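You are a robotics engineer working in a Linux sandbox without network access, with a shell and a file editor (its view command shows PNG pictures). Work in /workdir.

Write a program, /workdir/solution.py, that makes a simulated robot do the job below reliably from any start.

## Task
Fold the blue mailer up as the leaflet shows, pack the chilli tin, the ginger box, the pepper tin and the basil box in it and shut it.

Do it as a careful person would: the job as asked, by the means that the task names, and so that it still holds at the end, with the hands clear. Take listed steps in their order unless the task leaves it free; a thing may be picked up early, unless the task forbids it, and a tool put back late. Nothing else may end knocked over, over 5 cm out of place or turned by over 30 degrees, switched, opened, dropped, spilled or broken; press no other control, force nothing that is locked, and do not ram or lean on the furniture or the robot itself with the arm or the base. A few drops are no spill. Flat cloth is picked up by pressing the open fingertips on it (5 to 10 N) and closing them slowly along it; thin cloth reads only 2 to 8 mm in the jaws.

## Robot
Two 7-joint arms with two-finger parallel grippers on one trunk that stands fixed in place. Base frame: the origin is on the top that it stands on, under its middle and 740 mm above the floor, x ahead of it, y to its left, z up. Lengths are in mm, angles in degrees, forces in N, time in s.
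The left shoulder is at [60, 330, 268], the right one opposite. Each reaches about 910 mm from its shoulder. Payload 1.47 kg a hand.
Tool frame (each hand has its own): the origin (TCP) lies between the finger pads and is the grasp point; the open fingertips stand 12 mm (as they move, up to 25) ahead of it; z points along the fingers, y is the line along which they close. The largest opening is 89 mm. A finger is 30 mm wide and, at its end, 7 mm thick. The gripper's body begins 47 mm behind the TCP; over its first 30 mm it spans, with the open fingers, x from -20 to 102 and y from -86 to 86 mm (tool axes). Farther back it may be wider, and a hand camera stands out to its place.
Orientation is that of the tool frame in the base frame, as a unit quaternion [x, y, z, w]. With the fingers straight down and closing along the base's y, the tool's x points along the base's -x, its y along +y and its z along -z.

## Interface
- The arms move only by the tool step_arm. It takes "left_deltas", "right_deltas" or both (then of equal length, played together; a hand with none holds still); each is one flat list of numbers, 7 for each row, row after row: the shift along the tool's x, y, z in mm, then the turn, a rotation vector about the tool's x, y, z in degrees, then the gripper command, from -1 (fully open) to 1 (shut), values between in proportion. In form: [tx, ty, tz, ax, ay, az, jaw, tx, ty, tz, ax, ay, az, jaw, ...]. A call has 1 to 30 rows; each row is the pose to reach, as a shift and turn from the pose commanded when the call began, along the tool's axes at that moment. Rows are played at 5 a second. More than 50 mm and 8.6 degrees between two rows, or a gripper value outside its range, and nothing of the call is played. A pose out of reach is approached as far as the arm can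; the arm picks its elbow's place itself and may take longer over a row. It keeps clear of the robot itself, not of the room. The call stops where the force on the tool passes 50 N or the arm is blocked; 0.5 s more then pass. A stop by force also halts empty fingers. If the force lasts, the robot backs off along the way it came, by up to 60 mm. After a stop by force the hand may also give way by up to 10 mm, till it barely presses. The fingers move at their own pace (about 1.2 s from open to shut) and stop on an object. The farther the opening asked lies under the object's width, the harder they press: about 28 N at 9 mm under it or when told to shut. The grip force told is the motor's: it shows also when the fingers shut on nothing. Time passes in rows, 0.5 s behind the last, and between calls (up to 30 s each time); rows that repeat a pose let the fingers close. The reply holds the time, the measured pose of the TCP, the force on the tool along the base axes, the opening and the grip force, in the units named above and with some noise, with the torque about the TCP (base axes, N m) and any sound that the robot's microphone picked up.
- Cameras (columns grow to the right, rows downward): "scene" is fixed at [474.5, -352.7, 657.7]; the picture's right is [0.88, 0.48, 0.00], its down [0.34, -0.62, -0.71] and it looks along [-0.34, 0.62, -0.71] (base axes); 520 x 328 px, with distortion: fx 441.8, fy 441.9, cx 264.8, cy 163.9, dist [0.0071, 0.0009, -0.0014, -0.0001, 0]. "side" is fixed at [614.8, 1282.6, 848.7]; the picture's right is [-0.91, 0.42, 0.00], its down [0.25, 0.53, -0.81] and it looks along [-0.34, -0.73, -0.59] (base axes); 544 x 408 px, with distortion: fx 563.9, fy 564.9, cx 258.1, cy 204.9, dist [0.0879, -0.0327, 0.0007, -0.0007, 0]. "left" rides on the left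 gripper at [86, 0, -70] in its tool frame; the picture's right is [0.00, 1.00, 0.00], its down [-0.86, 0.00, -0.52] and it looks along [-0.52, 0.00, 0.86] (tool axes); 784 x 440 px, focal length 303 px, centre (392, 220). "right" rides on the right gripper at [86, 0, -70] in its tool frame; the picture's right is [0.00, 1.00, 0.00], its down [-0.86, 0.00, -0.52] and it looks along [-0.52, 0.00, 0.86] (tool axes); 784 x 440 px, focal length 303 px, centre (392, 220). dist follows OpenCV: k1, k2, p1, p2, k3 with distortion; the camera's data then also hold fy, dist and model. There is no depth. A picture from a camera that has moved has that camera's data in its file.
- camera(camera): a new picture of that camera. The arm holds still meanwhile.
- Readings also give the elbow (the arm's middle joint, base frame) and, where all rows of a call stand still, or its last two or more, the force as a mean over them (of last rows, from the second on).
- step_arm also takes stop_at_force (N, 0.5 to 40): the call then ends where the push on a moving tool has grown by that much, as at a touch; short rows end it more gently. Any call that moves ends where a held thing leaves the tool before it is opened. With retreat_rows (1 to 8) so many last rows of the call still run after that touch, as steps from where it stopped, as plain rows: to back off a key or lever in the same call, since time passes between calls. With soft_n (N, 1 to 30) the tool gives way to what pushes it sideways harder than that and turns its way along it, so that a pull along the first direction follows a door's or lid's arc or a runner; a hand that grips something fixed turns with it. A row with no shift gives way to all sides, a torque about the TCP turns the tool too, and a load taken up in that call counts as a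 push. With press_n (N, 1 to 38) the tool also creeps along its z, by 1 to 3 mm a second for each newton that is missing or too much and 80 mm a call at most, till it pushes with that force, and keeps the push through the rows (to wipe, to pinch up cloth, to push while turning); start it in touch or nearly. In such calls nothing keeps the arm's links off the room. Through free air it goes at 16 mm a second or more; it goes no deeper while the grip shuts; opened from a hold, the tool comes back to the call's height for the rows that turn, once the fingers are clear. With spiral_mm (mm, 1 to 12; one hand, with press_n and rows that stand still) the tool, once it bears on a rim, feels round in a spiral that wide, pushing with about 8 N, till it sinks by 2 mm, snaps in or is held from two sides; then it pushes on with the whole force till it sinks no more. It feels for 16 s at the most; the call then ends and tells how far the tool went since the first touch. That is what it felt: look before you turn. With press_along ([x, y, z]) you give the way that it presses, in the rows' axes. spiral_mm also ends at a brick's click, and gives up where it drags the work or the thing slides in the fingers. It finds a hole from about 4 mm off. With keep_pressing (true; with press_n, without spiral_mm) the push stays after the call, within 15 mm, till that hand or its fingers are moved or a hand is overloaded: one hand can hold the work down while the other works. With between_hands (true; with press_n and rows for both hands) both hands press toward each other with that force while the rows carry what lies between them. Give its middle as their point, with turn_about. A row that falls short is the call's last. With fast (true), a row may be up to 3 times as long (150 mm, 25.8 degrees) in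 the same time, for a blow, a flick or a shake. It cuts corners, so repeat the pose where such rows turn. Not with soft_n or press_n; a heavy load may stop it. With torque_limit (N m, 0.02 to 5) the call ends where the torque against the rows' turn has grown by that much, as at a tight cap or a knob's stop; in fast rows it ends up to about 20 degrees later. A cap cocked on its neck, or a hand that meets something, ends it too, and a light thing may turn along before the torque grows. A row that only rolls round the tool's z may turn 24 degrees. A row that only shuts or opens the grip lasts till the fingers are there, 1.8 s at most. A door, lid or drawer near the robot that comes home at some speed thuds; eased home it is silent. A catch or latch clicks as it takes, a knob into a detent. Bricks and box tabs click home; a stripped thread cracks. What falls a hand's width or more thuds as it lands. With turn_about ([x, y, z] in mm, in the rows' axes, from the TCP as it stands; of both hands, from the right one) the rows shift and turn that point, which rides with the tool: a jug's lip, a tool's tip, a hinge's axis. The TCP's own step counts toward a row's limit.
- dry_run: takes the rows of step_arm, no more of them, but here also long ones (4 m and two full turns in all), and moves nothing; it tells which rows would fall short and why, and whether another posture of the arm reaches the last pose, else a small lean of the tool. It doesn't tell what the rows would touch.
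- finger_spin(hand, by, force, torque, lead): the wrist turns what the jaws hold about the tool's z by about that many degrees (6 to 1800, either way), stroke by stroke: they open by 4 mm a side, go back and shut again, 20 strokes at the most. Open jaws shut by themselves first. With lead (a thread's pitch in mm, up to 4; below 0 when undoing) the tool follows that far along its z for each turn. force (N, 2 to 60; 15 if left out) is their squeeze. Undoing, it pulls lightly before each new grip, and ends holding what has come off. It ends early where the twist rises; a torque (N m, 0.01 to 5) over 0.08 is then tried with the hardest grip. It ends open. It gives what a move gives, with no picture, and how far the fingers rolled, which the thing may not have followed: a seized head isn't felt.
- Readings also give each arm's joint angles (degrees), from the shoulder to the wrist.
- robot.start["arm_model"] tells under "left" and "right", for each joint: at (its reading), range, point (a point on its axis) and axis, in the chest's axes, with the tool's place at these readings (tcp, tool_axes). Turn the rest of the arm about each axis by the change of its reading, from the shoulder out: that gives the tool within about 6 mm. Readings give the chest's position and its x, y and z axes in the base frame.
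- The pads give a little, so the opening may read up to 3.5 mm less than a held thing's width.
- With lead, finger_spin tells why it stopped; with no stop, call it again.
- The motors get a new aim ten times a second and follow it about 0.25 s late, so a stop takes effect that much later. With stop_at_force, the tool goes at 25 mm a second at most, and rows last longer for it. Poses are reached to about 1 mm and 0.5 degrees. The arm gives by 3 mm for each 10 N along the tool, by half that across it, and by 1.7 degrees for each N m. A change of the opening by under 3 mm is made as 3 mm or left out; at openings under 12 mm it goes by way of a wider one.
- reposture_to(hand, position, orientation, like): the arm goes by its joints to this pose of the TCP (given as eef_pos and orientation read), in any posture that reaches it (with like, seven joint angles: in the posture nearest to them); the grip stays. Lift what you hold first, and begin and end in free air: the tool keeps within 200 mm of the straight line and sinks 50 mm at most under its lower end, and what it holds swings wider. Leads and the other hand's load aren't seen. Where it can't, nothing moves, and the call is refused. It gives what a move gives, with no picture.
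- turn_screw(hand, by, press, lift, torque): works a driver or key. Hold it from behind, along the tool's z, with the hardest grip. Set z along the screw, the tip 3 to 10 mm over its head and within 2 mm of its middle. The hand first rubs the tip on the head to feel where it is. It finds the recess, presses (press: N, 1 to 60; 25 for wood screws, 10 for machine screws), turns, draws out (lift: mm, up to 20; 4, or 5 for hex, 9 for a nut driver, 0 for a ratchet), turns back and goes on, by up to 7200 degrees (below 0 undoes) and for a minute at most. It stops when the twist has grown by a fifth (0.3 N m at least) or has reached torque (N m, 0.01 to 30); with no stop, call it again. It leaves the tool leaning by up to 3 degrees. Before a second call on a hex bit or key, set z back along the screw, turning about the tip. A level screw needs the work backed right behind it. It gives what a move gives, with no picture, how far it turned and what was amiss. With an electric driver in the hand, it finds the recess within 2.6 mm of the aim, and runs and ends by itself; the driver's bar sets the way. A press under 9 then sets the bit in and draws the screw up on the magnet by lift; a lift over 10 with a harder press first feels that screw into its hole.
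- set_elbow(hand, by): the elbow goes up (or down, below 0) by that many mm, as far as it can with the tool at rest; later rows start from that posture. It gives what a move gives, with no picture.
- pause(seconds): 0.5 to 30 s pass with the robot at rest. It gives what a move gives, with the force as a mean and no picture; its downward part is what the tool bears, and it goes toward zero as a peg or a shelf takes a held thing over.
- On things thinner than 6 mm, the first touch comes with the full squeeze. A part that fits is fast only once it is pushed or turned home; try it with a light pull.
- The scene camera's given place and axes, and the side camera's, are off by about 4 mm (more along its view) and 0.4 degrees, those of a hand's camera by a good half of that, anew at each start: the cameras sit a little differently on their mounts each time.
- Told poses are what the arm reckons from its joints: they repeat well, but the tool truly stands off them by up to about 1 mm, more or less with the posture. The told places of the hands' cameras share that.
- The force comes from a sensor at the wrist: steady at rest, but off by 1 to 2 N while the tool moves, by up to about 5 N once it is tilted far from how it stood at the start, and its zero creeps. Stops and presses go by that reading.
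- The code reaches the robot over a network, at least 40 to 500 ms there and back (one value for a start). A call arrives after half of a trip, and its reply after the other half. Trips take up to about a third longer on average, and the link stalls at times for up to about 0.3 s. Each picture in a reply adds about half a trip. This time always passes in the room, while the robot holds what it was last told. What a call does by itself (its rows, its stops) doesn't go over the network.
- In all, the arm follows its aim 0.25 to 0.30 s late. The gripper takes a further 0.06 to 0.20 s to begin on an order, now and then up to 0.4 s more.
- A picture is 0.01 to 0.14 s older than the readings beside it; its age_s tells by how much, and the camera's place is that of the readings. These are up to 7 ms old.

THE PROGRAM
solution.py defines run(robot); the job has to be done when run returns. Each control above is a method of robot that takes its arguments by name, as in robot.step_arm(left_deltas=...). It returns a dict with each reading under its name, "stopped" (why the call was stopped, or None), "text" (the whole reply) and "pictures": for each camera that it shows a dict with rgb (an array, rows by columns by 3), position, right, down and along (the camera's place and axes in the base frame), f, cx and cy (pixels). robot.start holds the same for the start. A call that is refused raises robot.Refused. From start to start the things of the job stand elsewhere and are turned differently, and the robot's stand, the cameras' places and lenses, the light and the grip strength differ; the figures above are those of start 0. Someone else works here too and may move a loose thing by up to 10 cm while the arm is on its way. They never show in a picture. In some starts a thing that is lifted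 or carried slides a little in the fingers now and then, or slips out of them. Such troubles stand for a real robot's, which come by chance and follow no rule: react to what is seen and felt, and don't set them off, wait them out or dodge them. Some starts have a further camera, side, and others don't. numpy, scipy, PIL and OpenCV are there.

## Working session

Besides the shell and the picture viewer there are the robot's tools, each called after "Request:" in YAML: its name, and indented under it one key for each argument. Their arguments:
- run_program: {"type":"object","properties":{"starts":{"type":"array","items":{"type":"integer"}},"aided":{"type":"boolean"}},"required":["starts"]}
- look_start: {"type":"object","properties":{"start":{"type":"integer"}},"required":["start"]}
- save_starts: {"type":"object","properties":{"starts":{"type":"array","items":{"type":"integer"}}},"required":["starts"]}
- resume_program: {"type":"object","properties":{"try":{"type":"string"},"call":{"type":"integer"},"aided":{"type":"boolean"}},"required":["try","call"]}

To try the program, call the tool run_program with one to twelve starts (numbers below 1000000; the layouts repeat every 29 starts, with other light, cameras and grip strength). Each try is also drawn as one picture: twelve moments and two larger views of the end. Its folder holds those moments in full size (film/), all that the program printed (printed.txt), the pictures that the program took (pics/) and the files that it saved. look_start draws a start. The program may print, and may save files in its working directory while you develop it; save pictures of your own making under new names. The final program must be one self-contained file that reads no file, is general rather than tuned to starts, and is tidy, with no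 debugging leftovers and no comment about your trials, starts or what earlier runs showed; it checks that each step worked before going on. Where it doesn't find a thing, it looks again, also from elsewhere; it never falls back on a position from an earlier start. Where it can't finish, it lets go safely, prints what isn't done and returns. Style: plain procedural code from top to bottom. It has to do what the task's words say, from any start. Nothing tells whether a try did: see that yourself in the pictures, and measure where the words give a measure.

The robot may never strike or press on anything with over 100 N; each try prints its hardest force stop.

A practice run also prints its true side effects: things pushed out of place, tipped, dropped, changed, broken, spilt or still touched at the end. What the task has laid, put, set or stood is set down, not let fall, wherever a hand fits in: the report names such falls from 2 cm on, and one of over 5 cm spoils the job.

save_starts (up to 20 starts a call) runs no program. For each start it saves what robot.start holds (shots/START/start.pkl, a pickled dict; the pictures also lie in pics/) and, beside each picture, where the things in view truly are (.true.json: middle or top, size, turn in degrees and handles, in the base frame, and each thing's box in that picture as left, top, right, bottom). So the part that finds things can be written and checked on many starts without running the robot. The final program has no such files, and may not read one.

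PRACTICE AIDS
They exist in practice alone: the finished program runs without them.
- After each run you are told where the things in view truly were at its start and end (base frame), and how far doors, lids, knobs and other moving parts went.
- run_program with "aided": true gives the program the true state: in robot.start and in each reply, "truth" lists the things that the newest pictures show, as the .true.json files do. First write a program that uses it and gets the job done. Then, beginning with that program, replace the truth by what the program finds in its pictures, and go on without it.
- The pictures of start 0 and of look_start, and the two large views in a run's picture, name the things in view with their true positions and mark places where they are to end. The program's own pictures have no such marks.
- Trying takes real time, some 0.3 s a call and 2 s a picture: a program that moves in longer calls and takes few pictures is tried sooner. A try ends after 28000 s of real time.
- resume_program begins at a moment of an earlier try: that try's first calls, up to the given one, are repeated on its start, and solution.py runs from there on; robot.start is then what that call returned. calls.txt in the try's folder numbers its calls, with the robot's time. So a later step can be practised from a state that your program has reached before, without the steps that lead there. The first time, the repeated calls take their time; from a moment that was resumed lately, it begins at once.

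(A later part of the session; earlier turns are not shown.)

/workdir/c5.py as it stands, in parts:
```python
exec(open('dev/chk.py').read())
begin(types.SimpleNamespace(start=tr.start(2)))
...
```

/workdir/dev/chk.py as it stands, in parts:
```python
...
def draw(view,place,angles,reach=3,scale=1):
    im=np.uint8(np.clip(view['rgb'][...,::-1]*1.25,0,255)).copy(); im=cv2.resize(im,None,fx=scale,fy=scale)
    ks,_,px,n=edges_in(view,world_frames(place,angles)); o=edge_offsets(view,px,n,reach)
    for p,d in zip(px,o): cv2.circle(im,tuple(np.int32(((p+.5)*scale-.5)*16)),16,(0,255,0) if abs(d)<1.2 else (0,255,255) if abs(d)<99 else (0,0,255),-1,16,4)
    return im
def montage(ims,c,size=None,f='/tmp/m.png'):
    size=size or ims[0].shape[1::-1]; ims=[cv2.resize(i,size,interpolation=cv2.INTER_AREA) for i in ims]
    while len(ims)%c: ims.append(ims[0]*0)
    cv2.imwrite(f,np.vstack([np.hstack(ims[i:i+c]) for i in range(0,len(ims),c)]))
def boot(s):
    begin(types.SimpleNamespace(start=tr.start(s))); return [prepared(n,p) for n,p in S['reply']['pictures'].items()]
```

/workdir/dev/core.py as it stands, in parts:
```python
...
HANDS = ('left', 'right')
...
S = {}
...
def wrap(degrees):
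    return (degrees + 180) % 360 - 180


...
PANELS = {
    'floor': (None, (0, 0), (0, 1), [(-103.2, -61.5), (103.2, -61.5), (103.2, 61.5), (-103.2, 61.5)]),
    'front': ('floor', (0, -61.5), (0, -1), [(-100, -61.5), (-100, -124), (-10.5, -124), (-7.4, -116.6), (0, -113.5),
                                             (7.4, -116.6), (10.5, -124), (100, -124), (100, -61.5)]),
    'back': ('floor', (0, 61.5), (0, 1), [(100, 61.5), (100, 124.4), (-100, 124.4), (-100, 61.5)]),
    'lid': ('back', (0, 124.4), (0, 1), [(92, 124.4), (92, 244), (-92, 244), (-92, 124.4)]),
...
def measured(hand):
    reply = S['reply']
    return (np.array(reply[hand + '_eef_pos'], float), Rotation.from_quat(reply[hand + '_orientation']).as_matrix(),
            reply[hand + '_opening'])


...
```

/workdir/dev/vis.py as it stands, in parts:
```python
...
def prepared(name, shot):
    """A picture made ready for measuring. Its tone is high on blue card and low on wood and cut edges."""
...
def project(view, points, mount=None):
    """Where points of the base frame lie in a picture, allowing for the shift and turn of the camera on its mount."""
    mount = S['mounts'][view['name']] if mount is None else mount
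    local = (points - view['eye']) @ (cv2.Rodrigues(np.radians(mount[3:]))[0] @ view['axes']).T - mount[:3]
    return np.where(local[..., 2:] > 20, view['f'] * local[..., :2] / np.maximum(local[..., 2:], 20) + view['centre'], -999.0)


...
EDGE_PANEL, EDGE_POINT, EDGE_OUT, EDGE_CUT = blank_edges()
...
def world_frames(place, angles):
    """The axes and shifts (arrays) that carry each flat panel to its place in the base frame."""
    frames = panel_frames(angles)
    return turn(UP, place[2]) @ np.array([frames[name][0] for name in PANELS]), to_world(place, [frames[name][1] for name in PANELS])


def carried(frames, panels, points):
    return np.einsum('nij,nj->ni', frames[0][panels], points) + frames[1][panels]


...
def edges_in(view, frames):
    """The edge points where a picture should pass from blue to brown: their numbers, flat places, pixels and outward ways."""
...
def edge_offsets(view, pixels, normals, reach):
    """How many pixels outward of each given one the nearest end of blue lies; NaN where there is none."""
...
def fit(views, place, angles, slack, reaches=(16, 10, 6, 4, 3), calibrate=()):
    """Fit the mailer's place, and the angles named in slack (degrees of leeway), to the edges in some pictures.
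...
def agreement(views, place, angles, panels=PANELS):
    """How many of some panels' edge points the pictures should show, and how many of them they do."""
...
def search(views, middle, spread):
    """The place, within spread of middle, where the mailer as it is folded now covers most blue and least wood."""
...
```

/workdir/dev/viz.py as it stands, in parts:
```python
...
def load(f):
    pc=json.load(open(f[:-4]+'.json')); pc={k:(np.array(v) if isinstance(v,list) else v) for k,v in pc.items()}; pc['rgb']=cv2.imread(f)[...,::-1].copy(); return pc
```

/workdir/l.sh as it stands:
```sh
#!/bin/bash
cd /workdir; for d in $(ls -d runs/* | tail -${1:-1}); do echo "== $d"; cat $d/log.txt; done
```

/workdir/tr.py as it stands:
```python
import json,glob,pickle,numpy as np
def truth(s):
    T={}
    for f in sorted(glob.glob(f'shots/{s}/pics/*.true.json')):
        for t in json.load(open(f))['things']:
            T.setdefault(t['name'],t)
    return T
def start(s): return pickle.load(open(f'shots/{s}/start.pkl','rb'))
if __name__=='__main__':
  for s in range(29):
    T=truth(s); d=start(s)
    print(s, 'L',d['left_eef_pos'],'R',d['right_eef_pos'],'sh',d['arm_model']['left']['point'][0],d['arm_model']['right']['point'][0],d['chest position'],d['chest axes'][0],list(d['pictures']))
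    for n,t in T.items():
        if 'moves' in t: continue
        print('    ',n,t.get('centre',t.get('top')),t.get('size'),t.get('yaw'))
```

Request:
run_program:
  starts: [11,20,27,28,15,24,0,21,147,26]
  aided: true

```text
start 11: the program ran to its end; ended at 29 s after 22 calls; force stops 0; side effects: none; picture: runs/034_start11/film.png
truly, at the start (base frame, mm): blue mailer middle [111.0, -209.0, 2.0], turned -46.0 degrees; chilli tin middle [291.0, -513.0, 15.0], turned -57.0 degrees; blue mailer inside top [114.0, -206.0, 3.0], turned -46.0 degrees; ginger box middle [358.0, -469.0, 15.0], turned -57.0 degrees; pepper tin middle [425.0, -425.0, 15.0], turned -57.0 degrees; basil box middle [492.0, -382.0, 15.0], turned -57.0 degrees; white parts tray middle [391.0, -447.0, 6.0], turned -57.0 degrees; blue mailer right inner wall middle [253.0, -356.0, 2.0], turned to 0.0 degrees (shut 90.0, open 0.0); blue mailer right wall top middle [229.0, -331.0, 2.0], turned to 0.0 degrees (shut 90.0, open 0.0); mailer leaflet middle [442.0, 63.0, 133.0], turned -52.0 degrees; blue mailer right outer wall middle [205.0, -306.0, 2.0], turned to 0.0 degrees (shut 90.0, open 0.0); blue mailer right front ear middle [134.0, -364.0, 2.0], turned to -0.0 degrees (shut 90.0, open 0.0); blue mailer right back ear middle [265.0, -237.0, 2.0], turned to 0.0 degrees (shut 90.0, open 0.0); blue mailer tuck flap middle [307.0, -20.0, 2.0], turned to -0.0 degrees (shut 90.0, open 0.0); blue mailer right lid wing middle [324.0, -163.0, 2.0], turned to 0.0 degrees (shut 90.0, open 0.0); blue mailer lid middle [244.0, -81.0, 2.0], turned to -0.0 degrees (shut 90.0, open 0.0)
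truly, at the end (base frame, mm): blue mailer middle [111.0, -209.0, 2.0], turned -46.0 degrees; chilli tin middle [291.0, -513.0, 15.0], turned -57.0 degrees; blue mailer inside top [114.0, -206.0, 3.0], turned -46.0 degrees; ginger box middle [358.0, -469.0, 15.0], turned -57.0 degrees; pepper tin middle [425.0, -425.0, 15.0], turned -57.0 degrees; basil box middle [492.0, -382.0, 15.0], turned -57.0 degrees; mailer leaflet middle [442.0, 63.0, 133.0], turned -52.0 degrees; blue mailer right back ear middle [265.0, -237.0, 2.0], turned to 0.0 degrees (shut 90.0, open 0.0); blue mailer right lid wing middle [324.0, -163.0, 2.0], turned to 0.0 degrees (shut 90.0, open 0.0); blue mailer right inner wall middle [253.0, -356.0, 2.0], turned to 0.0 degrees (shut 90.0, open 0.0); blue mailer right wall top middle [229.0, -331.0, 2.0], turned to 0.0 degrees (shut 90.0, open 0.0); blue mailer right outer wall middle [205.0, -306.0, 2.0], turned to 0.0 degrees (shut 90.0, open 0.0); white parts tray middle [391.0, -447.0, 6.0], turned -57.0 degrees; blue mailer lid middle [244.0, -81.0, 2.0], turned to -0.0 degrees (shut 90.0, open 0.0); blue mailer back wall middle [178.0, -144.0, 2.0], turned to -0.0 degrees (shut 90.0, open 0.0); blue mailer tuck flap middle [307.0, -20.0, 2.0], turned to -0.0 degrees (shut 90.0, open 0.0)
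truly, parts that move: blue mailer right inner wall turns from 90 (shut) to 0 (open) degrees: 0 at the start, 0 to 0 on the way, 0 at the end; blue mailer right wall top turns from 90 (shut) to 0 (open) degrees: 0 at the start, 0 to 0 on the way, 0 at the end; blue mailer right outer wall turns from 90 (shut) to 0 (open) degrees: 0 at the start, 0 to 0 on the way, 0 at the end; blue mailer right front ear turns from 90 (shut) to 0 (open) degrees: -0 at the start, -0 to -0 on the way, -0 at the end; blue mailer right back ear turns from 90 (shut) to 0 (open) degrees: 0 at the start, 0 to 0 on the way, 0 at the end; blue mailer tuck flap turns from 90 (shut) to 0 (open) degrees: -0 at the start, -0 to -0 on the way, -0 at the end; blue mailer right lid wing turns from 90 (shut) to 0 (open) degrees: 0 at the start, 0 to 0 on the way, 0 at the end; blue mailer lid turns from 90 (shut) to 0 (open) degrees: -0 at the start, -0 to -0 on the way, -0 at the end

start 20: the program ran to its end; ended at 30 s after 22 calls; force stops 0; side effects: none; picture: runs/034_start20/film.png
truly, at the start (base frame, mm): blue mailer middle [153.0, -122.0, 2.0], turned 12.0 degrees; chilli tin middle [482.0, 87.0, 15.0], turned 28.0 degrees; blue mailer inside top [152.0, -118.0, 3.0], turned 12.0 degrees; ginger box middle [444.0, 158.0, 15.0], turned 28.0 degrees; pepper tin middle [407.0, 228.0, 15.0], turned 28.0 degrees; basil box middle [369.0, 299.0, 15.0], turned 28.0 degrees; white parts tray middle [426.0, 193.0, 6.0], turned 28.0 degrees; blue mailer right inner wall middle [352.0, -80.0, 2.0], turned to 0.0 degrees (shut 90.0, open 0.0); blue mailer right wall top middle [319.0, -87.0, 2.0], turned to 0.0 degrees (shut 90.0, open 0.0); blue mailer right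 outer wall middle [285.0, -94.0, 2.0], turned to 0.0 degrees (shut 90.0, open 0.0); blue mailer right front ear middle [296.0, -186.0, 2.0], turned to -0.0 degrees (shut 90.0, open 0.0); blue mailer right back ear middle [258.0, -6.0, 2.0], turned to 0.0 degrees (shut 90.0, open 0.0); green napkin middle [593.0, 377.0, 18.0], its own corners [[603.0, 344.0, 1.0], [696.0, 423.0, 10.0], [522.0, 441.0, 51.0], [489.0, 373.0, 1.0]], 30% lying open; blue mailer right lid wing middle [227.0, 83.0, 2.0], turned to 0.0 degrees (shut 90.0, open 0.0); blue mailer front wall middle [172.0, -213.0, 2.0], turned to 0.0 degrees (shut 90.0, open 0.0); blue mailer back wall middle [133.0, -31.0, 2.0], turned to -0.0 degrees (shut 90.0, open 0.0)
truly, at the end (base frame, mm): blue mailer middle [153.0, -122.0, 2.0], turned 12.0 degrees; chilli tin middle [482.0, 87.0, 15.0], turned 28.0 degrees; blue mailer inside top [152.0, -118.0, 3.0], turned 12.0 degrees; ginger box middle [444.0, 158.0, 15.0], turned 28.0 degrees; pepper tin middle [407.0, 228.0, 15.0], turned 28.0 degrees; basil box middle [369.0, 299.0, 15.0], turned 28.0 degrees; blue mailer right front ear middle [296.0, -186.0, 2.0], turned to -0.0 degrees (shut 90.0, open 0.0); white parts tray middle [426.0, 193.0, 6.0], turned 28.0 degrees; blue mailer right wall top middle [319.0, -87.0, 2.0], turned to 0.0 degrees (shut 90.0, open 0.0); blue mailer right outer wall middle [285.0, -94.0, 2.0], turned to 0.0 degrees (shut 90.0, open 0.0); blue mailer right inner wall middle [352.0, -80.0, 2.0], turned to 0.0 degrees (shut 90.0, open 0.0); blue mailer front wall middle [172.0, -213.0, 2.0], turned to 0.0 degrees (shut 90.0, open 0.0); blue mailer right lid wing middle [227.0, 83.0, 2.0], turned to 0.0 degrees (shut 90.0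, open 0.0); green napkin middle [593.0, 377.0, 18.0], its own corners [[603.0, 344.0, 1.0], [696.0, 423.0, 10.0], [522.0, 441.0, 51.0], [489.0, 373.0, 1.0]], 30% lying open; blue mailer right back ear middle [258.0, -6.0, 2.0], turned to 0.0 degrees (shut 90.0, open 0.0); blue mailer tuck flap middle [96.0, 144.0, 2.0], turned to -0.0 degrees (shut 90.0, open 0.0)
truly, parts that move: blue mailer right inner wall turns from 90 (shut) to 0 (open) degrees: 0 at the start, 0 to 0 on the way, 0 at the end; blue mailer right wall top turns from 90 (shut) to 0 (open) degrees: 0 at the start, 0 to 0 on the way, 0 at the end; blue mailer right outer wall turns from 90 (shut) to 0 (open) degrees: 0 at the start, 0 to 0 on the way, 0 at the end; blue mailer right front ear turns from 90 (shut) to 0 (open) degrees: -0 at the start, -0 to -0 on the way, -0 at the end; blue mailer right back ear turns from 90 (shut) to 0 (open) degrees: 0 at the start, 0 to 0 on the way, 0 at the end; blue mailer right lid wing turns from 90 (shut) to 0 (open) degrees: 0 at the start, 0 to 0 on the way, 0 at the end; blue mailer front wall turns from 90 (shut) to 0 (open) degrees: 0 at the start, 0 to 0 on the way, 0 at the end; blue mailer back wall turns from 90 (shut) to 0 (open) degrees: -0 at the start, -0 to -0 on the way, -0 at the end

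start 27: the program ran to its end; ended at 30 s after 22 calls; force stops 0; side effects: none; picture: runs/034_start27/film.png
truly, at the start (base frame, mm): blue mailer middle [498.0, -298.0, 2.0], turned 112.0 degrees; chilli tin middle [272.0, 52.0, 15.0], turned 147.0 degrees; blue mailer inside top [494.0, -299.0, 3.0], turned 112.0 degrees; ginger box middle [228.0, -15.0, 15.0], turned 147.0 degrees; pepper tin middle [184.0, -82.0, 15.0], turned 147.0 degrees; basil box middle [140.0, -148.0, 15.0], turned 147.0 degrees; blue mailer left back ear middle [459.0, -450.0, 2.0], turned to 0.0 degrees (shut 90.0, open 0.0); blue mailer left lid wing middle [368.0, -473.0, 2.0], turned to 0.0 degrees (shut 90.0, open 0.0); blue mailer back wall middle [411.0, -332.0, 2.0], turned to -0.0 degrees (shut 90.0, open 0.0); blue mailer lid middle [326.0, -366.0, 2.0], turned to -0.0 degrees (shut 90.0, open 0.0); blue mailer left outer wall middle [547.0, -423.0, 2.0], turned to 0.0 degrees (shut 90.0, open 0.0); blue mailer left wall top middle [560.0, -456.0, 2.0], turned to 0.0 degrees (shut 90.0, open 0.0); blue mailer left inner wall middle [573.0, -488.0, 2.0], turned to 0.0 degrees (shut 90.0, open 0.0); blue mailer tuck flap middle [244.0, -398.0, 2.0], turned to -0.0 degrees (shut 90.0, open 0.0); blue mailer right lid wing middle [283.0, -259.0, 2.0], turned to 0.0 degrees (shut 90.0, open 0.0); blue mailer right back ear middle [365.0, -213.0, 2.0], turned to 0.0 degrees (shut 90.0, open 0.0)
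truly, at the end (base frame, mm): blue mailer middle [498.0, -298.0, 2.0], turned 112.0 degrees; chilli tin middle [272.0, 52.0, 15.0], turned 147.0 degrees; blue mailer inside top [494.0, -299.0, 3.0], turned 112.0 degrees; ginger box middle [228.0, -15.0, 15.0], turned 147.0 degrees; pepper tin middle [184.0, -82.0, 15.0], turned 147.0 degrees; basil box middle [140.0, -148.0, 15.0], turned 147.0 degrees; blue mailer right back ear middle [365.0, -213.0, 2.0], turned to 0.0 degrees (shut 90.0, open 0.0); blue mailer right lid wing middle [283.0, -259.0, 2.0], turned to 0.0 degrees (shut 90.0, open 0.0); blue mailer back wall middle [411.0, -332.0, 2.0], turned to -0.0 degrees (shut 90.0, open 0.0); blue mailer lid middle [326.0, -366.0, 2.0], turned to -0.0 degrees (shut 90.0, open 0.0); blue mailer right outer wall middle [448.0, -172.0, 2.0], turned to 0.0 degrees (shut 90.0, open 0.0); blue mailer right wall top middle [435.0, -140.0, 2.0], turned to 0.0 degrees (shut 90.0, open 0.0); blue mailer right inner wall middle [422.0, -108.0, 2.0], turned to 0.0 degrees (shut 90.0, open 0.0); blue mailer tuck flap middle [244.0, -398.0, 2.0], turned to -0.0 degrees (shut 90.0, open 0.0); blue mailer right front ear middle [536.0, -146.0, 2.0], turned to -0.0 degrees (shut 90.0, open 0.0); blue mailer left lid wing middle [368.0, -473.0, 2.0], turned to 0.0 degrees (shut 90.0, open 0.0)
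truly, parts that move: blue mailer left back ear turns from 90 (shut) to 0 (open) degrees: 0 at the start, 0 to 0 on the way, 0 at the end; blue mailer left lid wing turns from 90 (shut) to 0 (open) degrees: 0 at the start, 0 to 0 on the way, 0 at the end; blue mailer back wall turns from 90 (shut) to 0 (open) degrees: -0 at the start, -0 to -0 on the way, -0 at the end; blue mailer lid turns from 90 (shut) to 0 (open) degrees: -0 at the start, -0 to -0 on the way, -0 at the end; blue mailer left outer wall turns from 90 (shut) to 0 (open) degrees: 0 at the start, 0 to 0 on the way, 0 at the end; blue mailer left wall top turns from 90 (shut) to 0 (open) degrees: 0 at the start, 0 to 0 on the way, 0 at the end; blue mailer left inner wall turns from 90 (shut) to 0 (open) degrees: 0 at the start, 0 to 0 on the way, 0 at the end; blue mailer tuck flap turns from 90 (shut) to 0 (open) degrees: -0 at the start, -0 to -0 on the way, -0 at the end

start 28: the program ran to its end; ended at 34 s after 22 calls; force stops 0; side effects: none; picture: runs/034_start28/film.png
truly, at the start (base frame, mm): blue mailer middle [149.0, -129.0, 2.0], turned -75.0 degrees; chilli tin middle [161.0, -551.0, 15.0], turned -69.0 degrees; blue mailer inside top [152.0, -128.0, 3.0], turned -75.0 degrees; ginger box middle [235.0, -522.0, 15.0], turned -69.0 degrees; pepper tin middle [310.0, -493.0, 15.0], turned -69.0 degrees; basil box middle [384.0, -463.0, 15.0], turned -69.0 degrees; mailer leaflet middle [543.0, -30.0, 133.0], turned -69.0 degrees; blue mailer tuck flap middle [412.0, -60.0, 2.0], turned to -0.0 degrees (shut 90.0, open 0.0); blue mailer lid middle [327.0, -83.0, 2.0], turned to -0.0 degrees (shut 90.0, open 0.0); blue mailer right lid wing middle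 [357.0, -194.0, 2.0], turned to 0.0 degrees (shut 90.0, open 0.0); blue mailer left lid wing middle [299.0, 29.0, 2.0], turned to 0.0 degrees (shut 90.0, open 0.0); green napkin middle [148.0, -786.0, 18.0], its own corners [[117.0, -770.0, 1.0], [107.0, -891.0, 10.0], [243.0, -781.0, 51.0], [218.0, -709.0, 1.0]], 30% lying open; blue mailer back wall middle [239.0, -106.0, 2.0], turned to -0.0 degrees (shut 90.0, open 0.0); blue mailer right back ear middle [270.0, -229.0, 2.0], turned to 0.0 degrees (shut 90.0, open 0.0); blue mailer left back ear middle [205.0, 17.0, 2.0], turned to 0.0 degrees (shut 90.0, open 0.0); blue mailer right outer wall middle [183.0, -260.0, 2.0], turned to 0.0 degrees (shut 90.0, open 0.0)
truly, at the end (base frame, mm): blue mailer middle [149.0, -129.0, 2.0], turned -75.0 degrees; chilli tin middle [161.0, -551.0, 15.0], turned -69.0 degrees; blue mailer inside top [152.0, -128.0, 3.0], turned -75.0 degrees; ginger box middle [235.0, -522.0, 15.0], turned -69.0 degrees; pepper tin middle [310.0, -493.0, 15.0], turned -69.0 degrees; basil box middle [384.0, -463.0, 15.0], turned -69.0 degrees; blue mailer right lid wing middle [357.0, -194.0, 2.0], turned to 0.0 degrees (shut 90.0, open 0.0); blue mailer right back ear middle [270.0, -229.0, 2.0], turned to 0.0 degrees (shut 90.0, open 0.0); blue mailer right wall top middle [191.0, -293.0, 2.0], turned to 0.0 degrees (shut 90.0, open 0.0); blue mailer right inner wall middle [200.0, -327.0, 2.0], turned to 0.0 degrees (shut 90.0, open 0.0); blue mailer right outer wall middle [183.0, -260.0, 2.0], turned to 0.0 degrees (shut 90.0, open 0.0); blue mailer lid middle [327.0, -83.0, 2.0], turned to -0.0 degrees (shut 90.0, open 0.0); blue mailer back wall middle [239.0, -106.0, 2.0], turned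 to -0.0 degrees (shut 90.0, open 0.0); mailer leaflet middle [543.0, -30.0, 133.0], turned -69.0 degrees; blue mailer tuck flap middle [412.0, -60.0, 2.0], turned to -0.0 degrees (shut 90.0, open 0.0); blue mailer left lid wing middle [299.0, 29.0, 2.0], turned to 0.0 degrees (shut 90.0, open 0.0)
truly, parts that move: blue mailer tuck flap turns from 90 (shut) to 0 (open) degrees: -0 at the start, -0 to -0 on the way, -0 at the end; blue mailer lid turns from 90 (shut) to 0 (open) degrees: -0 at the start, -0 to -0 on the way, -0 at the end; blue mailer right lid wing turns from 90 (shut) to 0 (open) degrees: 0 at the start, 0 to 0 on the way, 0 at the end; blue mailer left lid wing turns from 90 (shut) to 0 (open) degrees: 0 at the start, 0 to 0 on the way, 0 at the end; blue mailer back wall turns from 90 (shut) to 0 (open) degrees: -0 at the start, -0 to -0 on the way, -0 at the end; blue mailer right back ear turns from 90 (shut) to 0 (open) degrees: 0 at the start, 0 to 0 on the way, 0 at the end; blue mailer left back ear turns from 90 (shut) to 0 (open) degrees: 0 at the start, 0 to 0 on the way, 0 at the end; blue mailer right outer wall turns from 90 (shut) to 0 (open) degrees: 0 at the start, 0 to 0 on the way, 0 at the end

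start 15: the program ran to its end; ended at 28 s after 22 calls; force stops 0; side effects: none; picture: runs/034_start15/film.png
truly, at the start (base frame, mm): blue mailer middle [226.0, -252.0, 2.0], turned 83.0 degrees; chilli tin middle [42.0, 168.0, 15.0], turned -91.0 degrees; blue mailer inside top [222.0, -252.0, 3.0], turned 83.0 degrees; ginger box middle [122.0, 167.0, 15.0], turned -91.0 degrees; pepper tin middle [202.0, 165.0, 15.0], turned -91.0 degrees; basil box middle [282.0, 164.0, 15.0], turned -91.0 degrees; blue mailer front wall middle [318.0, -264.0, 2.0], turned to 0.0 degrees (shut 90.0, open 0.0); blue mailer right front ear middle [333.0, -137.0, 2.0], turned to -0.0 degrees (shut 90.0, open 0.0); blue mailer left front ear middle [301.0, -390.0, 2.0], turned to -0.0 degrees (shut 90.0, open 0.0); blue mailer right outer wall middle [243.0, -118.0, 2.0], turned to 0.0 degrees (shut 90.0, open 0.0); blue mailer right wall top middle [247.0, -84.0, 2.0], turned to 0.0 degrees (shut 90.0, open 0.0); blue mailer right inner wall middle [252.0, -50.0, 2.0], turned to 0.0 degrees (shut 90.0, open 0.0); blue mailer left outer wall middle [209.0, -386.0, 2.0], turned to 0.0 degrees (shut 90.0, open 0.0); white parts tray middle [162.0, 166.0, 6.0], turned -91.0 degrees; blue mailer left wall top middle [204.0, -421.0, 2.0], turned to 0.0 degrees (shut 90.0, open 0.0); blue mailer back wall middle [133.0, -240.0, 2.0], turned to -0.0 degrees (shut 90.0, open 0.0)
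truly, at the end (base frame, mm): blue mailer middle [226.0, -252.0, 2.0], turned 83.0 degrees; chilli tin middle [42.0, 168.0, 15.0], turned -91.0 degrees; blue mailer inside top [222.0, -252.0, 3.0], turned 83.0 degrees; ginger box middle [122.0, 167.0, 15.0], turned -91.0 degrees; pepper tin middle [202.0, 165.0, 15.0], turned -91.0 degrees; basil box middle [282.0, 164.0, 15.0], turned -91.0 degrees; blue mailer front wall middle [318.0, -264.0, 2.0], turned to 0.0 degrees (shut 90.0, open 0.0); blue mailer right front ear middle [333.0, -137.0, 2.0], turned to -0.0 degrees (shut 90.0, open 0.0); blue mailer left front ear middle [301.0, -390.0, 2.0], turned to -0.0 degrees (shut 90.0, open 0.0); blue mailer right outer wall middle [243.0, -118.0, 2.0], turned to 0.0 degrees (shut 90.0, open 0.0); blue mailer left outer wall middle [209.0, -386.0, 2.0], turned to 0.0 degrees (shut 90.0, open 0.0); blue mailer right wall top middle [247.0, -84.0, 2.0], turned to 0.0 degrees (shut 90.0, open 0.0); white parts tray middle [162.0, 166.0, 6.0], turned -91.0 degrees; blue mailer back wall middle [133.0, -240.0, 2.0], turned to -0.0 degrees (shut 90.0, open 0.0); blue mailer left wall top middle [204.0, -421.0, 2.0], turned to 0.0 degrees (shut 90.0, open 0.0); blue mailer right inner wall middle [252.0, -50.0, 2.0], turned to 0.0 degrees (shut 90.0, open 0.0)
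truly, parts that move: blue mailer front wall turns from 90 (shut) to 0 (open) degrees: 0 at the start, 0 to 0 on the way, 0 at the end; blue mailer right front ear turns from 90 (shut) to 0 (open) degrees: -0 at the start, -0 to -0 on the way, -0 at the end; blue mailer left front ear turns from 90 (shut) to 0 (open) degrees: -0 at the start, -0 to -0 on the way, -0 at the end; blue mailer right outer wall turns from 90 (shut) to 0 (open) degrees: 0 at the start, 0 to 0 on the way, 0 at the end; blue mailer right wall top turns from 90 (shut) to 0 (open) degrees: 0 at the start, 0 to 0 on the way, 0 at the end; blue mailer right inner wall turns from 90 (shut) to 0 (open) degrees: 0 at the start, 0 to 0 on the way, 0 at the end; blue mailer left outer wall turns from 90 (shut) to 0 (open) degrees: 0 at the start, 0 to 0 on the way, 0 at the end; blue mailer left wall top turns from 90 (shut) to 0 (open) degrees: 0 at the start, 0 to 0 on the way, 0 at the end

start 24: the program ran to its end; ended at 25 s after 22 calls; force stops 0; side effects: none; picture: runs/034_start24/film.png
truly, at the start (base frame, mm): blue mailer middle [230.0, -156.0, 2.0], turned 80.0 degrees; chilli tin middle [353.0, 206.0, 15.0], turned 91.0 degrees; blue mailer inside top [226.0, -155.0, 3.0], turned 80.0 degrees; ginger box middle [273.0, 205.0, 15.0], turned 91.0 degrees; pepper tin middle [193.0, 204.0, 15.0], turned 91.0 degrees; basil box middle [113.0, 202.0, 15.0], turned 91.0 degrees; blue mailer right front ear middle [344.0, -47.0, 2.0], turned to -0.0 degrees (shut 90.0, open 0.0); blue mailer front wall middle [322.0, -173.0, 2.0], turned to 0.0 degrees (shut 90.0, open 0.0); blue mailer right outer wall middle [255.0, -23.0, 2.0], turned to 0.0 degrees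 (shut 90.0, open 0.0); blue mailer right wall top middle [261.0, 11.0, 2.0], turned to 0.0 degrees (shut 90.0, open 0.0); blue mailer right inner wall middle [267.0, 45.0, 2.0], turned to 0.0 degrees (shut 90.0, open 0.0); blue mailer right back ear middle [163.0, -14.0, 2.0], turned to 0.0 degrees (shut 90.0, open 0.0); white parts tray middle [233.0, 204.0, 6.0], turned 91.0 degrees; blue mailer left front ear middle [297.0, -298.0, 2.0], turned to -0.0 degrees (shut 90.0, open 0.0); blue mailer back wall middle [139.0, -139.0, 2.0], turned to -0.0 degrees (shut 90.0, open 0.0); blue mailer left outer wall middle [206.0, -289.0, 2.0], turned to 0.0 degrees (shut 90.0, open 0.0)
truly, at the end (base frame, mm): blue mailer middle [230.0, -156.0, 2.0], turned 80.0 degrees; chilli tin middle [353.0, 206.0, 15.0], turned 91.0 degrees; blue mailer inside top [226.0, -155.0, 3.0], turned 80.0 degrees; ginger box middle [273.0, 205.0, 15.0], turned 91.0 degrees; pepper tin middle [193.0, 204.0, 15.0], turned 91.0 degrees; basil box middle [113.0, 202.0, 15.0], turned 91.0 degrees; blue mailer left front ear middle [297.0, -298.0, 2.0], turned to -0.0 degrees (shut 90.0, open 0.0); blue mailer front wall middle [322.0, -173.0, 2.0], turned to 0.0 degrees (shut 90.0, open 0.0); white parts tray middle [233.0, 204.0, 6.0], turned 91.0 degrees; blue mailer left outer wall middle [206.0, -289.0, 2.0], turned to 0.0 degrees (shut 90.0, open 0.0); blue mailer left wall top middle [200.0, -323.0, 2.0], turned to 0.0 degrees (shut 90.0, open 0.0); blue mailer left inner wall middle [193.0, -357.0, 2.0], turned to 0.0 degrees (shut 90.0, open 0.0); blue mailer right front ear middle [344.0, -47.0, 2.0], turned to -0.0 degrees (shut 90.0, open 0.0); blue mailer right inner wall middle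 [267.0, 45.0, 2.0], turned to 0.0 degrees (shut 90.0, open 0.0); blue mailer left back ear middle [117.0, -265.0, 2.0], turned to 0.0 degrees (shut 90.0, open 0.0); blue mailer back wall middle [139.0, -139.0, 2.0], turned to -0.0 degrees (shut 90.0, open 0.0)
truly, parts that move: blue mailer right front ear turns from 90 (shut) to 0 (open) degrees: -0 at the start, -0 to -0 on the way, -0 at the end; blue mailer front wall turns from 90 (shut) to 0 (open) degrees: 0 at the start, 0 to 0 on the way, 0 at the end; blue mailer right outer wall turns from 90 (shut) to 0 (open) degrees: 0 at the start, 0 to 0 on the way, 0 at the end; blue mailer right wall top turns from 90 (shut) to 0 (open) degrees: 0 at the start, 0 to 0 on the way, 0 at the end; blue mailer right inner wall turns from 90 (shut) to 0 (open) degrees: 0 at the start, 0 to 0 on the way, 0 at the end; blue mailer right back ear turns from 90 (shut) to 0 (open) degrees: 0 at the start, 0 to 0 on the way, 0 at the end; blue mailer left front ear turns from 90 (shut) to 0 (open) degrees: -0 at the start, -0 to -0 on the way, -0 at the end; blue mailer back wall turns from 90 (shut) to 0 (open) degrees: -0 at the start, -0 to -0 on the way, -0 at the end

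start 0: the program ran to its end; ended at 24 s after 22 calls; force stops 0; side effects: none; picture: runs/034_start0/film.png
truly, at the start (base frame, mm): blue mailer middle [214.0, 170.0, 2.0], turned 56.0 degrees; chilli tin middle [342.0, 600.0, 15.0], turned 97.0 degrees; blue mailer inside top [211.0, 172.0, 3.0], turned 56.0 degrees; ginger box middle [262.0, 590.0, 15.0], turned 97.0 degrees; pepper tin middle [183.0, 580.0, 15.0], turned 97.0 degrees; basil box middle [103.0, 570.0, 15.0], turned 97.0 degrees; green napkin middle [203.0, 836.0, 18.0], its own corners [[233.0, 820.0, 1.0], [243.0, 941.0, 10.0], [107.0, 831.0, 51.0], [133.0, 759.0, 1.0]], 30% lying open; blue checked towel middle [-76.0, 843.0, 16.0], its own corners [[58.0, 832.0, 1.0], [13.0, 906.0, 5.0], [-216.0, 831.0, 3.0], [-114.0, 706.0, 1.0]], 30% lying open; white parts tray middle [223.0, 585.0, 6.0], turned 97.0 degrees; blue mailer front wall middle [291.0, 119.0, 2.0], turned to 0.0 degrees (shut 90.0, open 0.0); blue mailer right front ear middle [361.0, 226.0, 2.0], turned to -0.0 degrees (shut 90.0, open 0.0); blue mailer left front ear middle [220.0, 13.0, 2.0], turned to -0.0 degrees (shut 90.0, open 0.0); blue mailer right outer wall middle [289.0, 283.0, 2.0], turned to 0.0 degrees (shut 90.0, open 0.0); blue mailer right wall top middle [308.0, 312.0, 2.0], turned to 0.0 degrees (shut 90.0, open 0.0); blue mailer left outer wall middle [139.0, 58.0, 2.0], turned to 0.0 degrees (shut 90.0, open 0.0); blue mailer right inner wall middle [327.0, 340.0, 2.0], turned to 0.0 degrees (shut 90.0, open 0.0)
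truly, at the end (base frame, mm): blue mailer middle [214.0, 170.0, 2.0], turned 56.0 degrees; chilli tin middle [342.0, 600.0, 15.0], turned 97.0 degrees; blue mailer inside top [211.0, 172.0, 3.0], turned 56.0 degrees; ginger box middle [262.0, 590.0, 15.0], turned 97.0 degrees; pepper tin middle [183.0, 580.0, 15.0], turned 97.0 degrees; basil box middle [103.0, 570.0, 15.0], turned 97.0 degrees; blue mailer right front ear middle [361.0, 226.0, 2.0], turned to -0.0 degrees (shut 90.0, open 0.0); blue mailer right outer wall middle [289.0, 283.0, 2.0], turned to 0.0 degrees (shut 90.0, open 0.0); blue mailer right wall top middle [308.0, 312.0, 2.0], turned to 0.0 degrees (shut 90.0, open 0.0); blue mailer right inner wall middle [327.0, 340.0, 2.0], turned to 0.0 degrees (shut 90.0, open 0.0); blue mailer front wall middle [291.0, 119.0, 2.0], turned to 0.0 degrees (shut 90.0, open 0.0); blue mailer right back ear middle [208.0, 327.0, 2.0], turned to 0.0 degrees (shut 90.0, open 0.0); blue mailer back wall middle [136.0, 222.0, 2.0], turned to -0.0 degrees (shut 90.0, open 0.0); blue mailer right lid wing middle [123.0, 369.0, 2.0], turned to 0.0 degrees (shut 90.0, open 0.0); blue mailer left front ear middle [220.0, 13.0, 2.0], turned to -0.0 degrees (shut 90.0, open 0.0); blue mailer left outer wall middle [139.0, 58.0, 2.0], turned to 0.0 degrees (shut 90.0, open 0.0)
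truly, parts that move: blue mailer front wall turns from 90 (shut) to 0 (open) degrees: 0 at the start, 0 to 0 on the way, 0 at the end; blue mailer right front ear turns from 90 (shut) to 0 (open) degrees: -0 at the start, -0 to -0 on the way, -0 at the end; blue mailer left front ear turns from 90 (shut) to 0 (open) degrees: -0 at the start, -0 to -0 on the way, -0 at the end; blue mailer right outer wall turns from 90 (shut) to 0 (open) degrees: 0 at the start, 0 to 0 on the way, 0 at the end; blue mailer right wall top turns from 90 (shut) to 0 (open) degrees: 0 at the start, 0 to 0 on the way, 0 at the end; blue mailer left outer wall turns from 90 (shut) to 0 (open) degrees: 0 at the start, 0 to 0 on the way, 0 at the end; blue mailer right inner wall turns from 90 (shut) to 0 (open) degrees: 0 at the start, 0 to 0 on the way, 0 at the end; blue mailer right back ear turns from 90 (shut) to 0 (open) degrees: 0 at the start, 0 to 0 on the way, 0 at the end

start 21: the program ran to its end; ended at 26 s after 22 calls; force stops 0; side effects: none; picture: runs/034_start21/film.png
truly, at the start (base frame, mm): blue mailer middle [168.0, 130.0, 2.0], turned 110.0 degrees; chilli tin middle [40.0, 517.0, 15.0], turned -100.0 degrees; blue mailer inside top [164.0, 129.0, 3.0], turned 110.0 degrees; ginger box middle [119.0, 503.0, 15.0], turned -100.0 degrees; pepper tin middle [197.0, 489.0, 15.0], turned -100.0 degrees; basil box middle [276.0, 475.0, 15.0], turned -100.0 degrees; blue mailer left front ear middle [297.0, 41.0, 2.0], turned to -0.0 degrees (shut 90.0, open 0.0); green napkin middle [153.0, 786.0, 18.0], its own corners [[183.0, 770.0, 1.0], [193.0, 891.0, 10.0], [57.0, 781.0, 51.0], [83.0, 709.0, 1.0]], 30% lying open; blue mailer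 front wall middle [255.0, 161.0, 2.0], turned to 0.0 degrees (shut 90.0, open 0.0); blue mailer left wall top middle [225.0, -30.0, 2.0], turned to 0.0 degrees (shut 90.0, open 0.0); blue mailer left outer wall middle [213.0, 3.0, 2.0], turned to 0.0 degrees (shut 90.0, open 0.0); blue mailer left inner wall middle [237.0, -62.0, 2.0], turned to 0.0 degrees (shut 90.0, open 0.0); blue checked towel middle [-126.0, 793.0, 16.0], its own corners [[8.0, 782.0, 1.0], [-37.0, 856.0, 5.0], [-266.0, 781.0, 3.0], [-164.0, 656.0, 1.0]], 30% lying open; white parts tray middle [158.0, 496.0, 6.0], turned -100.0 degrees; blue mailer right front ear middle [211.0, 281.0, 2.0], turned to -0.0 degrees (shut 90.0, open 0.0); blue mailer left back ear middle [124.0, -21.0, 2.0], turned to 0.0 degrees (shut 90.0, open 0.0)
truly, at the end (base frame, mm): blue mailer middle [168.0, 130.0, 2.0], turned 110.0 degrees; chilli tin middle [40.0, 517.0, 15.0], turned -100.0 degrees; blue mailer inside top [164.0, 129.0, 3.0], turned 110.0 degrees; ginger box middle [119.0, 503.0, 15.0], turned -100.0 degrees; pepper tin middle [197.0, 489.0, 15.0], turned -100.0 degrees; basil box middle [276.0, 475.0, 15.0], turned -100.0 degrees; blue mailer front wall middle [255.0, 161.0, 2.0], turned to 0.0 degrees (shut 90.0, open 0.0); blue mailer right front ear middle [211.0, 281.0, 2.0], turned to -0.0 degrees (shut 90.0, open 0.0); blue mailer left front ear middle [297.0, 41.0, 2.0], turned to -0.0 degrees (shut 90.0, open 0.0); blue mailer left inner wall middle [237.0, -62.0, 2.0], turned to 0.0 degrees (shut 90.0, open 0.0); blue mailer right outer wall middle [122.0, 257.0, 2.0], turned to 0.0 degrees (shut 90.0, open 0.0); blue mailer right wall top middle [111.0, 290.0, 2.0], turned to 0.0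 degrees (shut 90.0, open 0.0); blue mailer left wall top middle [225.0, -30.0, 2.0], turned to 0.0 degrees (shut 90.0, open 0.0); blue mailer right inner wall middle [99.0, 322.0, 2.0], turned to 0.0 degrees (shut 90.0, open 0.0); blue mailer left outer wall middle [213.0, 3.0, 2.0], turned to 0.0 degrees (shut 90.0, open 0.0)
truly, parts that move: blue mailer left front ear turns from 90 (shut) to 0 (open) degrees: -0 at the start, -0 to -0 on the way, -0 at the end; blue mailer front wall turns from 90 (shut) to 0 (open) degrees: 0 at the start, 0 to 0 on the way, 0 at the end; blue mailer left wall top turns from 90 (shut) to 0 (open) degrees: 0 at the start, 0 to 0 on the way, 0 at the end; blue mailer left outer wall turns from 90 (shut) to 0 (open) degrees: 0 at the start, 0 to 0 on the way, 0 at the end; blue mailer left inner wall turns from 90 (shut) to 0 (open) degrees: 0 at the start, 0 to 0 on the way, 0 at the end; blue mailer right front ear turns from 90 (shut) to 0 (open) degrees: -0 at the start, -0 to -0 on the way, -0 at the end; blue mailer left back ear turns from 90 (shut) to 0 (open) degrees: 0 at the start, 0 to 0 on the way, 0 at the end; blue mailer right outer wall turns from 90 (shut) to 0 (open) degrees: 0 at the start, 0 to 0 on the way, 0 at the end

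start 147: the program ran to its end; ended at 29 s after 22 calls; force stops 0; side effects: none; picture: runs/034_start147/film.png
truly, at the start (base frame, mm): blue mailer middle [296.0, 37.0, 2.0], turned 117.0 degrees; chilli tin middle [126.0, 580.0, 15.0], turned -92.0 degrees; blue mailer inside top [292.0, 35.0, 3.0], turned 117.0 degrees; ginger box middle [206.0, 577.0, 15.0], turned -92.0 degrees; pepper tin middle [286.0, 575.0, 15.0], turned -92.0 degrees; basil box middle [366.0, 572.0, 15.0], turned -92.0 degrees; blue mailer left front ear middle [435.0, -35.0, 2.0], turned to -0.0 degrees (shut 90.0, open 0.0); blue mailer front wall middle [378.0, 79.0, 2.0], turned to 0.0 degrees (shut 90.0, open 0.0); blue checked towel middle [-26.0, 793.0, 16.0], its own corners [[108.0, 782.0, 1.0], [63.0, 856.0, 5.0], [-166.0, 781.0, 3.0], [-64.0, 656.0, 1.0]], 30% lying open; blue mailer left outer wall middle [357.0, -84.0, 2.0], turned to 0.0 degrees (shut 90.0, open 0.0); blue mailer left wall top middle [373.0, -115.0, 2.0], turned to 0.0 degrees (shut 90.0, open 0.0); blue mailer left inner wall middle [388.0, -145.0, 2.0], turned to 0.0 degrees (shut 90.0, open 0.0); green napkin middle [253.0, 786.0, 18.0], its own corners [[283.0, 770.0, 1.0], [293.0, 891.0, 10.0], [157.0, 781.0, 51.0], [183.0, 709.0, 1.0]], 30% lying open; blue mailer right front ear middle [320.0, 192.0, 2.0], turned to -0.0 degrees (shut 90.0, open 0.0); blue mailer left back ear middle [272.0, -118.0, 2.0], turned to 0.0 degrees (shut 90.0, open 0.0); blue mailer back wall middle [213.0, -5.0, 2.0], turned to -0.0 degrees (shut 90.0, open 0.0)
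truly, at the end (base frame, mm): blue mailer middle [296.0, 37.0, 2.0], turned 117.0 degrees; chilli tin middle [126.0, 580.0, 15.0], turned -92.0 degrees; blue mailer inside top [292.0, 35.0, 3.0], turned 117.0 degrees; ginger box middle [206.0, 577.0, 15.0], turned -92.0 degrees; pepper tin middle [286.0, 575.0, 15.0], turned -92.0 degrees; basil box middle [366.0, 572.0, 15.0], turned -92.0 degrees; blue mailer right front ear middle [320.0, 192.0, 2.0], turned to -0.0 degrees (shut 90.0, open 0.0); blue mailer left inner wall middle [388.0, -145.0, 2.0], turned to 0.0 degrees (shut 90.0, open 0.0); blue mailer left wall top middle [373.0, -115.0, 2.0], turned to 0.0 degrees (shut 90.0, open 0.0); blue mailer right wall top middle [219.0, 188.0, 2.0], turned to 0.0 degrees (shut 90.0, open 0.0); blue mailer right outer wall middle [235.0, 157.0, 2.0], turned to 0.0 degrees (shut 90.0, open 0.0); blue mailer right inner wall middle [203.0, 219.0, 2.0], turned to 0.0 degrees (shut 90.0, open 0.0); blue mailer left back ear middle [272.0, -118.0, 2.0], turned to 0.0 degrees (shut 90.0, open 0.0); blue mailer left outer wall middle [357.0, -84.0, 2.0], turned to 0.0 degrees (shut 90.0, open 0.0); blue mailer front wall middle [378.0, 79.0, 2.0], turned to 0.0 degrees (shut 90.0, open 0.0); blue mailer left lid wing middle [183.0, -150.0, 2.0], turned to 0.0 degrees (shut 90.0, open 0.0)
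truly, parts that move: blue mailer left front ear turns from 90 (shut) to 0 (open) degrees: -0 at the start, -0 to -0 on the way, -0 at the end; blue mailer front wall turns from 90 (shut) to 0 (open) degrees: 0 at the start, 0 to 0 on the way, 0 at the end; blue mailer left outer wall turns from 90 (shut) to 0 (open) degrees: 0 at the start, 0 to 0 on the way, 0 at the end; blue mailer left wall top turns from 90 (shut) to 0 (open) degrees: 0 at the start, 0 to 0 on the way, 0 at the end; blue mailer left inner wall turns from 90 (shut) to 0 (open) degrees: 0 at the start, 0 to 0 on the way, 0 at the end; blue mailer right front ear turns from 90 (shut) to 0 (open) degrees: -0 at the start, -0 to -0 on the way, -0 at the end; blue mailer left back ear turns from 90 (shut) to 0 (open) degrees: 0 at the start, 0 to 0 on the way, 0 at the end; blue mailer back wall turns from 90 (shut) to 0 (open) degrees: -0 at the start, -0 to -0 on the way, -0 at the end

start 26: the program ran to its end; ended at 24 s after 22 calls; force stops 0; side effects: none; picture: runs/034_start26/film.png
truly, at the start (base frame, mm): blue mailer middle [256.0, 196.0, 2.0], turned 84.0 degrees; chilli tin middle [348.0, 570.0, 15.0], turned 79.0 degrees; blue mailer inside top [252.0, 197.0, 3.0], turned 84.0 degrees; ginger box middle [269.0, 586.0, 15.0], turned 79.0 degrees; pepper tin middle [191.0, 602.0, 15.0], turned 79.0 degrees; basil box middle [113.0, 618.0, 15.0], turned 79.0 degrees; blue mailer left front ear middle [335.0, 60.0, 2.0], turned to -0.0 degrees (shut 90.0, open 0.0); blue mailer right inner wall middle [277.0, 399.0, 2.0], turned to 0.0 degrees (shut 90.0, open 0.0); blue mailer right front ear middle [360.0, 314.0, 2.0], turned to -0.0 degrees (shut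 90.0, open 0.0); blue mailer right wall top middle [274.0, 365.0, 2.0], turned to 0.0 degrees (shut 90.0, open 0.0); blue mailer right outer wall middle [270.0, 331.0, 2.0], turned to 0.0 degrees (shut 90.0, open 0.0); blue mailer front wall middle [349.0, 187.0, 2.0], turned to 0.0 degrees (shut 90.0, open 0.0); blue mailer left wall top middle [239.0, 27.0, 2.0], turned to 0.0 degrees (shut 90.0, open 0.0); blue mailer left outer wall middle [243.0, 62.0, 2.0], turned to 0.0 degrees (shut 90.0, open 0.0); blue mailer left inner wall middle [236.0, -7.0, 2.0], turned to 0.0 degrees (shut 90.0, open 0.0); white parts tray middle [230.0, 594.0, 6.0], turned 79.0 degrees
truly, at the end (base frame, mm): blue mailer middle [256.0, 196.0, 2.0], turned 84.0 degrees; chilli tin middle [348.0, 570.0, 15.0], turned 79.0 degrees; blue mailer inside top [252.0, 197.0, 3.0], turned 84.0 degrees; ginger box middle [269.0, 586.0, 15.0], turned 79.0 degrees; pepper tin middle [191.0, 602.0, 15.0], turned 79.0 degrees; basil box middle [113.0, 618.0, 15.0], turned 79.0 degrees; blue mailer right front ear middle [360.0, 314.0, 2.0], turned to -0.0 degrees (shut 90.0, open 0.0); blue mailer front wall middle [349.0, 187.0, 2.0], turned to 0.0 degrees (shut 90.0, open 0.0); blue mailer right outer wall middle [270.0, 331.0, 2.0], turned to 0.0 degrees (shut 90.0, open 0.0); blue mailer right wall top middle [274.0, 365.0, 2.0], turned to 0.0 degrees (shut 90.0, open 0.0); blue mailer right inner wall middle [277.0, 399.0, 2.0], turned to 0.0 degrees (shut 90.0, open 0.0); blue mailer right back ear middle [178.0, 332.0, 2.0], turned to 0.0 degrees (shut 90.0, open 0.0); blue mailer back wall middle [164.0, 206.0, 2.0], turned to -0.0 degrees (shut 90.0, open 0.0); blue mailer left front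 ear middle [335.0, 60.0, 2.0], turned to -0.0 degrees (shut 90.0, open 0.0); blue mailer left outer wall middle [243.0, 62.0, 2.0], turned to 0.0 degrees (shut 90.0, open 0.0); blue mailer left wall top middle [239.0, 27.0, 2.0], turned to 0.0 degrees (shut 90.0, open 0.0)
truly, parts that move: blue mailer left front ear turns from 90 (shut) to 0 (open) degrees: -0 at the start, -0 to -0 on the way, -0 at the end; blue mailer right inner wall turns from 90 (shut) to 0 (open) degrees: 0 at the start, 0 to 0 on the way, 0 at the end; blue mailer right front ear turns from 90 (shut) to 0 (open) degrees: -0 at the start, -0 to -0 on the way, -0 at the end; blue mailer right wall top turns from 90 (shut) to 0 (open) degrees: 0 at the start, 0 to 0 on the way, 0 at the end; blue mailer right outer wall turns from 90 (shut) to 0 (open) degrees: 0 at the start, 0 to 0 on the way, 0 at the end; blue mailer front wall turns from 90 (shut) to 0 (open) degrees: 0 at the start, 0 to 0 on the way, 0 at the end; blue mailer left wall top turns from 90 (shut) to 0 (open) degrees: 0 at the start, 0 to 0 on the way, 0 at the end; blue mailer left outer wall turns from 90 (shut) to 0 (open) degrees: 0 at the start, 0 to 0 on the way, 0 at the end
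```

```bash
cd /workdir; ./l.sh 10 | grep -v '^left\|^right' | cut -c1-120
```

```text
== runs/034_start0
end 22 23.6 [85.1, -56.0, -40.8, 127.8, -33.1, 98.7, -96.6] [-53.8, -55.2, 40.5, 127.9, 32.4, 98.0, 97.4]
== runs/034_start11
end 22 27.1 [-53.5, -55.1, 40.3, 127.9, 32.4, 98.0, 97.5] [85.3, -55.6, -40.9, 127.5, -33.1, 99.0, -96.6]
== runs/034_start147
end 22 27.4 [85.1, -56.0, -40.8, 127.7, -33.2, 98.8, -96.5] [-53.9, -55.0, 40.5, 127.8, 32.6, 98.2, 97.6]
== runs/034_start15
end 22 26.3 [-53.9, -55.1, 40.5, 127.8, 32.5, 98.2, 97.3] [-53.9, -55.3, 40.5, 127.8, 32.5, 98.1, 97.6]
== runs/034_start20
end 22 28.3 [-53.8, -55.1, 40.4, 127.8, 32.4, 98.1, 97.4] [-53.8, -54.9, 40.4, 127.8, 32.5, 98.2, 97.5]
== runs/034_start21
end 22 25.2 [84.9, -55.8, -40.7, 127.7, -33.1, 98.7, -96.5] [-53.8, -55.2, 40.5, 127.9, 32.5, 98.1, 97.4]
== runs/034_start24
end 22 24.5 [85.3, -56.1, -40.9, 127.7, -33.3, 98.8, -96.4] [-53.9, -55.1, 40.5, 127.8, 32.5, 98.1, 97.3]
== runs/034_start26
end 22 23.3 [84.8, -56.1, -40.7, 127.9, -33.1, 98.7, -96.5] [-53.8, -55.5, 40.3, 128.1, 32.8, 98.0, 97.3]
== runs/034_start27
end 22 28.1 [-53.5, -55.1, 40.3, 128.1, 32.4, 97.8, 97.4] [84.7, -55.8, -40.7, 127.7, -32.9, 98.6, -96.8]
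== runs/034_start28
end 22 31.4 [-53.8, -55.1, 40.5, 127.8, 32.5, 98.0, 97.3] [85.4, -56.0, -40.8, 127.6, -33.4, 99.0, -96.3]
```

```bash
cd /workdir && cat >> dev/chk.py <<'E'
import pickle,glob,os
def surveyed(s):
    V0=boot(s); V=[]
    for r in pickle.load(open(f'runs/034_start{s}/shots.pkl','rb')):
        S['reply']=r; V+=[prepared(n,p) for n,p in r['pictures'].items()]
    for h in HANDS: S['aim'][h]=measured(h)
    return V0,V
SURV=[11,20,27,28,15,24,0,21,147,26]
E
cat > /tmp/c.py <<'E'
exec(open('dev/chk.py').read())
import collections; RES=collections.defaultdict(list)
for s in SURV:
    V0,V=surveyed(s); m=tr.truth(s)['blue mailer']; T=np.array([*m['centre'][:2],m['yaw']]); e=lambda p:np.r_[(p-T)[:2],wrap(p[2]-T[2])]
    p=search(V,np.array([300,0,0]),[400,600,180]); t1=time.time(); p,_,u=fit(V,p,{},{})
    q,_,u=fit(V,p,{},{},(8,6,4,3,3),calibrate=list(S['mounts']))
    print(s,e(p),e(q),round(u,1),agreement(V,q,{}),round(time.time()-t1,2),np.round(S['mounts']['left'],2),S['mounts']['right'])
    for v in V[:8]:
        F=world_frames(q,{}); ks,fl,px,n=edges_in(v,F); o=edge_offsets(v,px,n,4)
        sc=np.sum((project(v,carried(F,EDGE_PANEL[ks],fl+EDGE_OUT[ks]))-px)*n,1)
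        for k,a,b in zip(ks,o,sc):
            if b>.5 and np.isfinite(a): RES[k].append(a/b)
    if s==0: montage([draw(v,q,{}) for v in V[:4]],2)
names=list(PANELS); G=collections.defaultdict(list)
for k in sorted(RES): G[names[EDGE_PANEL[k]],tuple(np.round(EDGE_OUT[k][:2],1))].append(np.median(RES[k]))
for k,v in G.items(): print(k[0],np.array(k[1]),np.array(v)[::max(1,len(v)//6)])
E
python /tmp/c.py
```

```text
Traceback (most recent call last):
  File "/tmp/c.py", line 4, in <module>
    V0,V=surveyed(s); m=tr.truth(s)['blue mailer']; T=np.array([*m['centre'][:2],m['yaw']]); e=lambda p:np.r_[(p-T)[:2],wrap(p[2]-T[2])]
         ~~~~~~~~^^^
  File "<string>", line 59, in surveyed
  File "<string>", line 304, in prepared
  File "<string>", line 215, in measured
KeyError: 'left_eef_pos'
```

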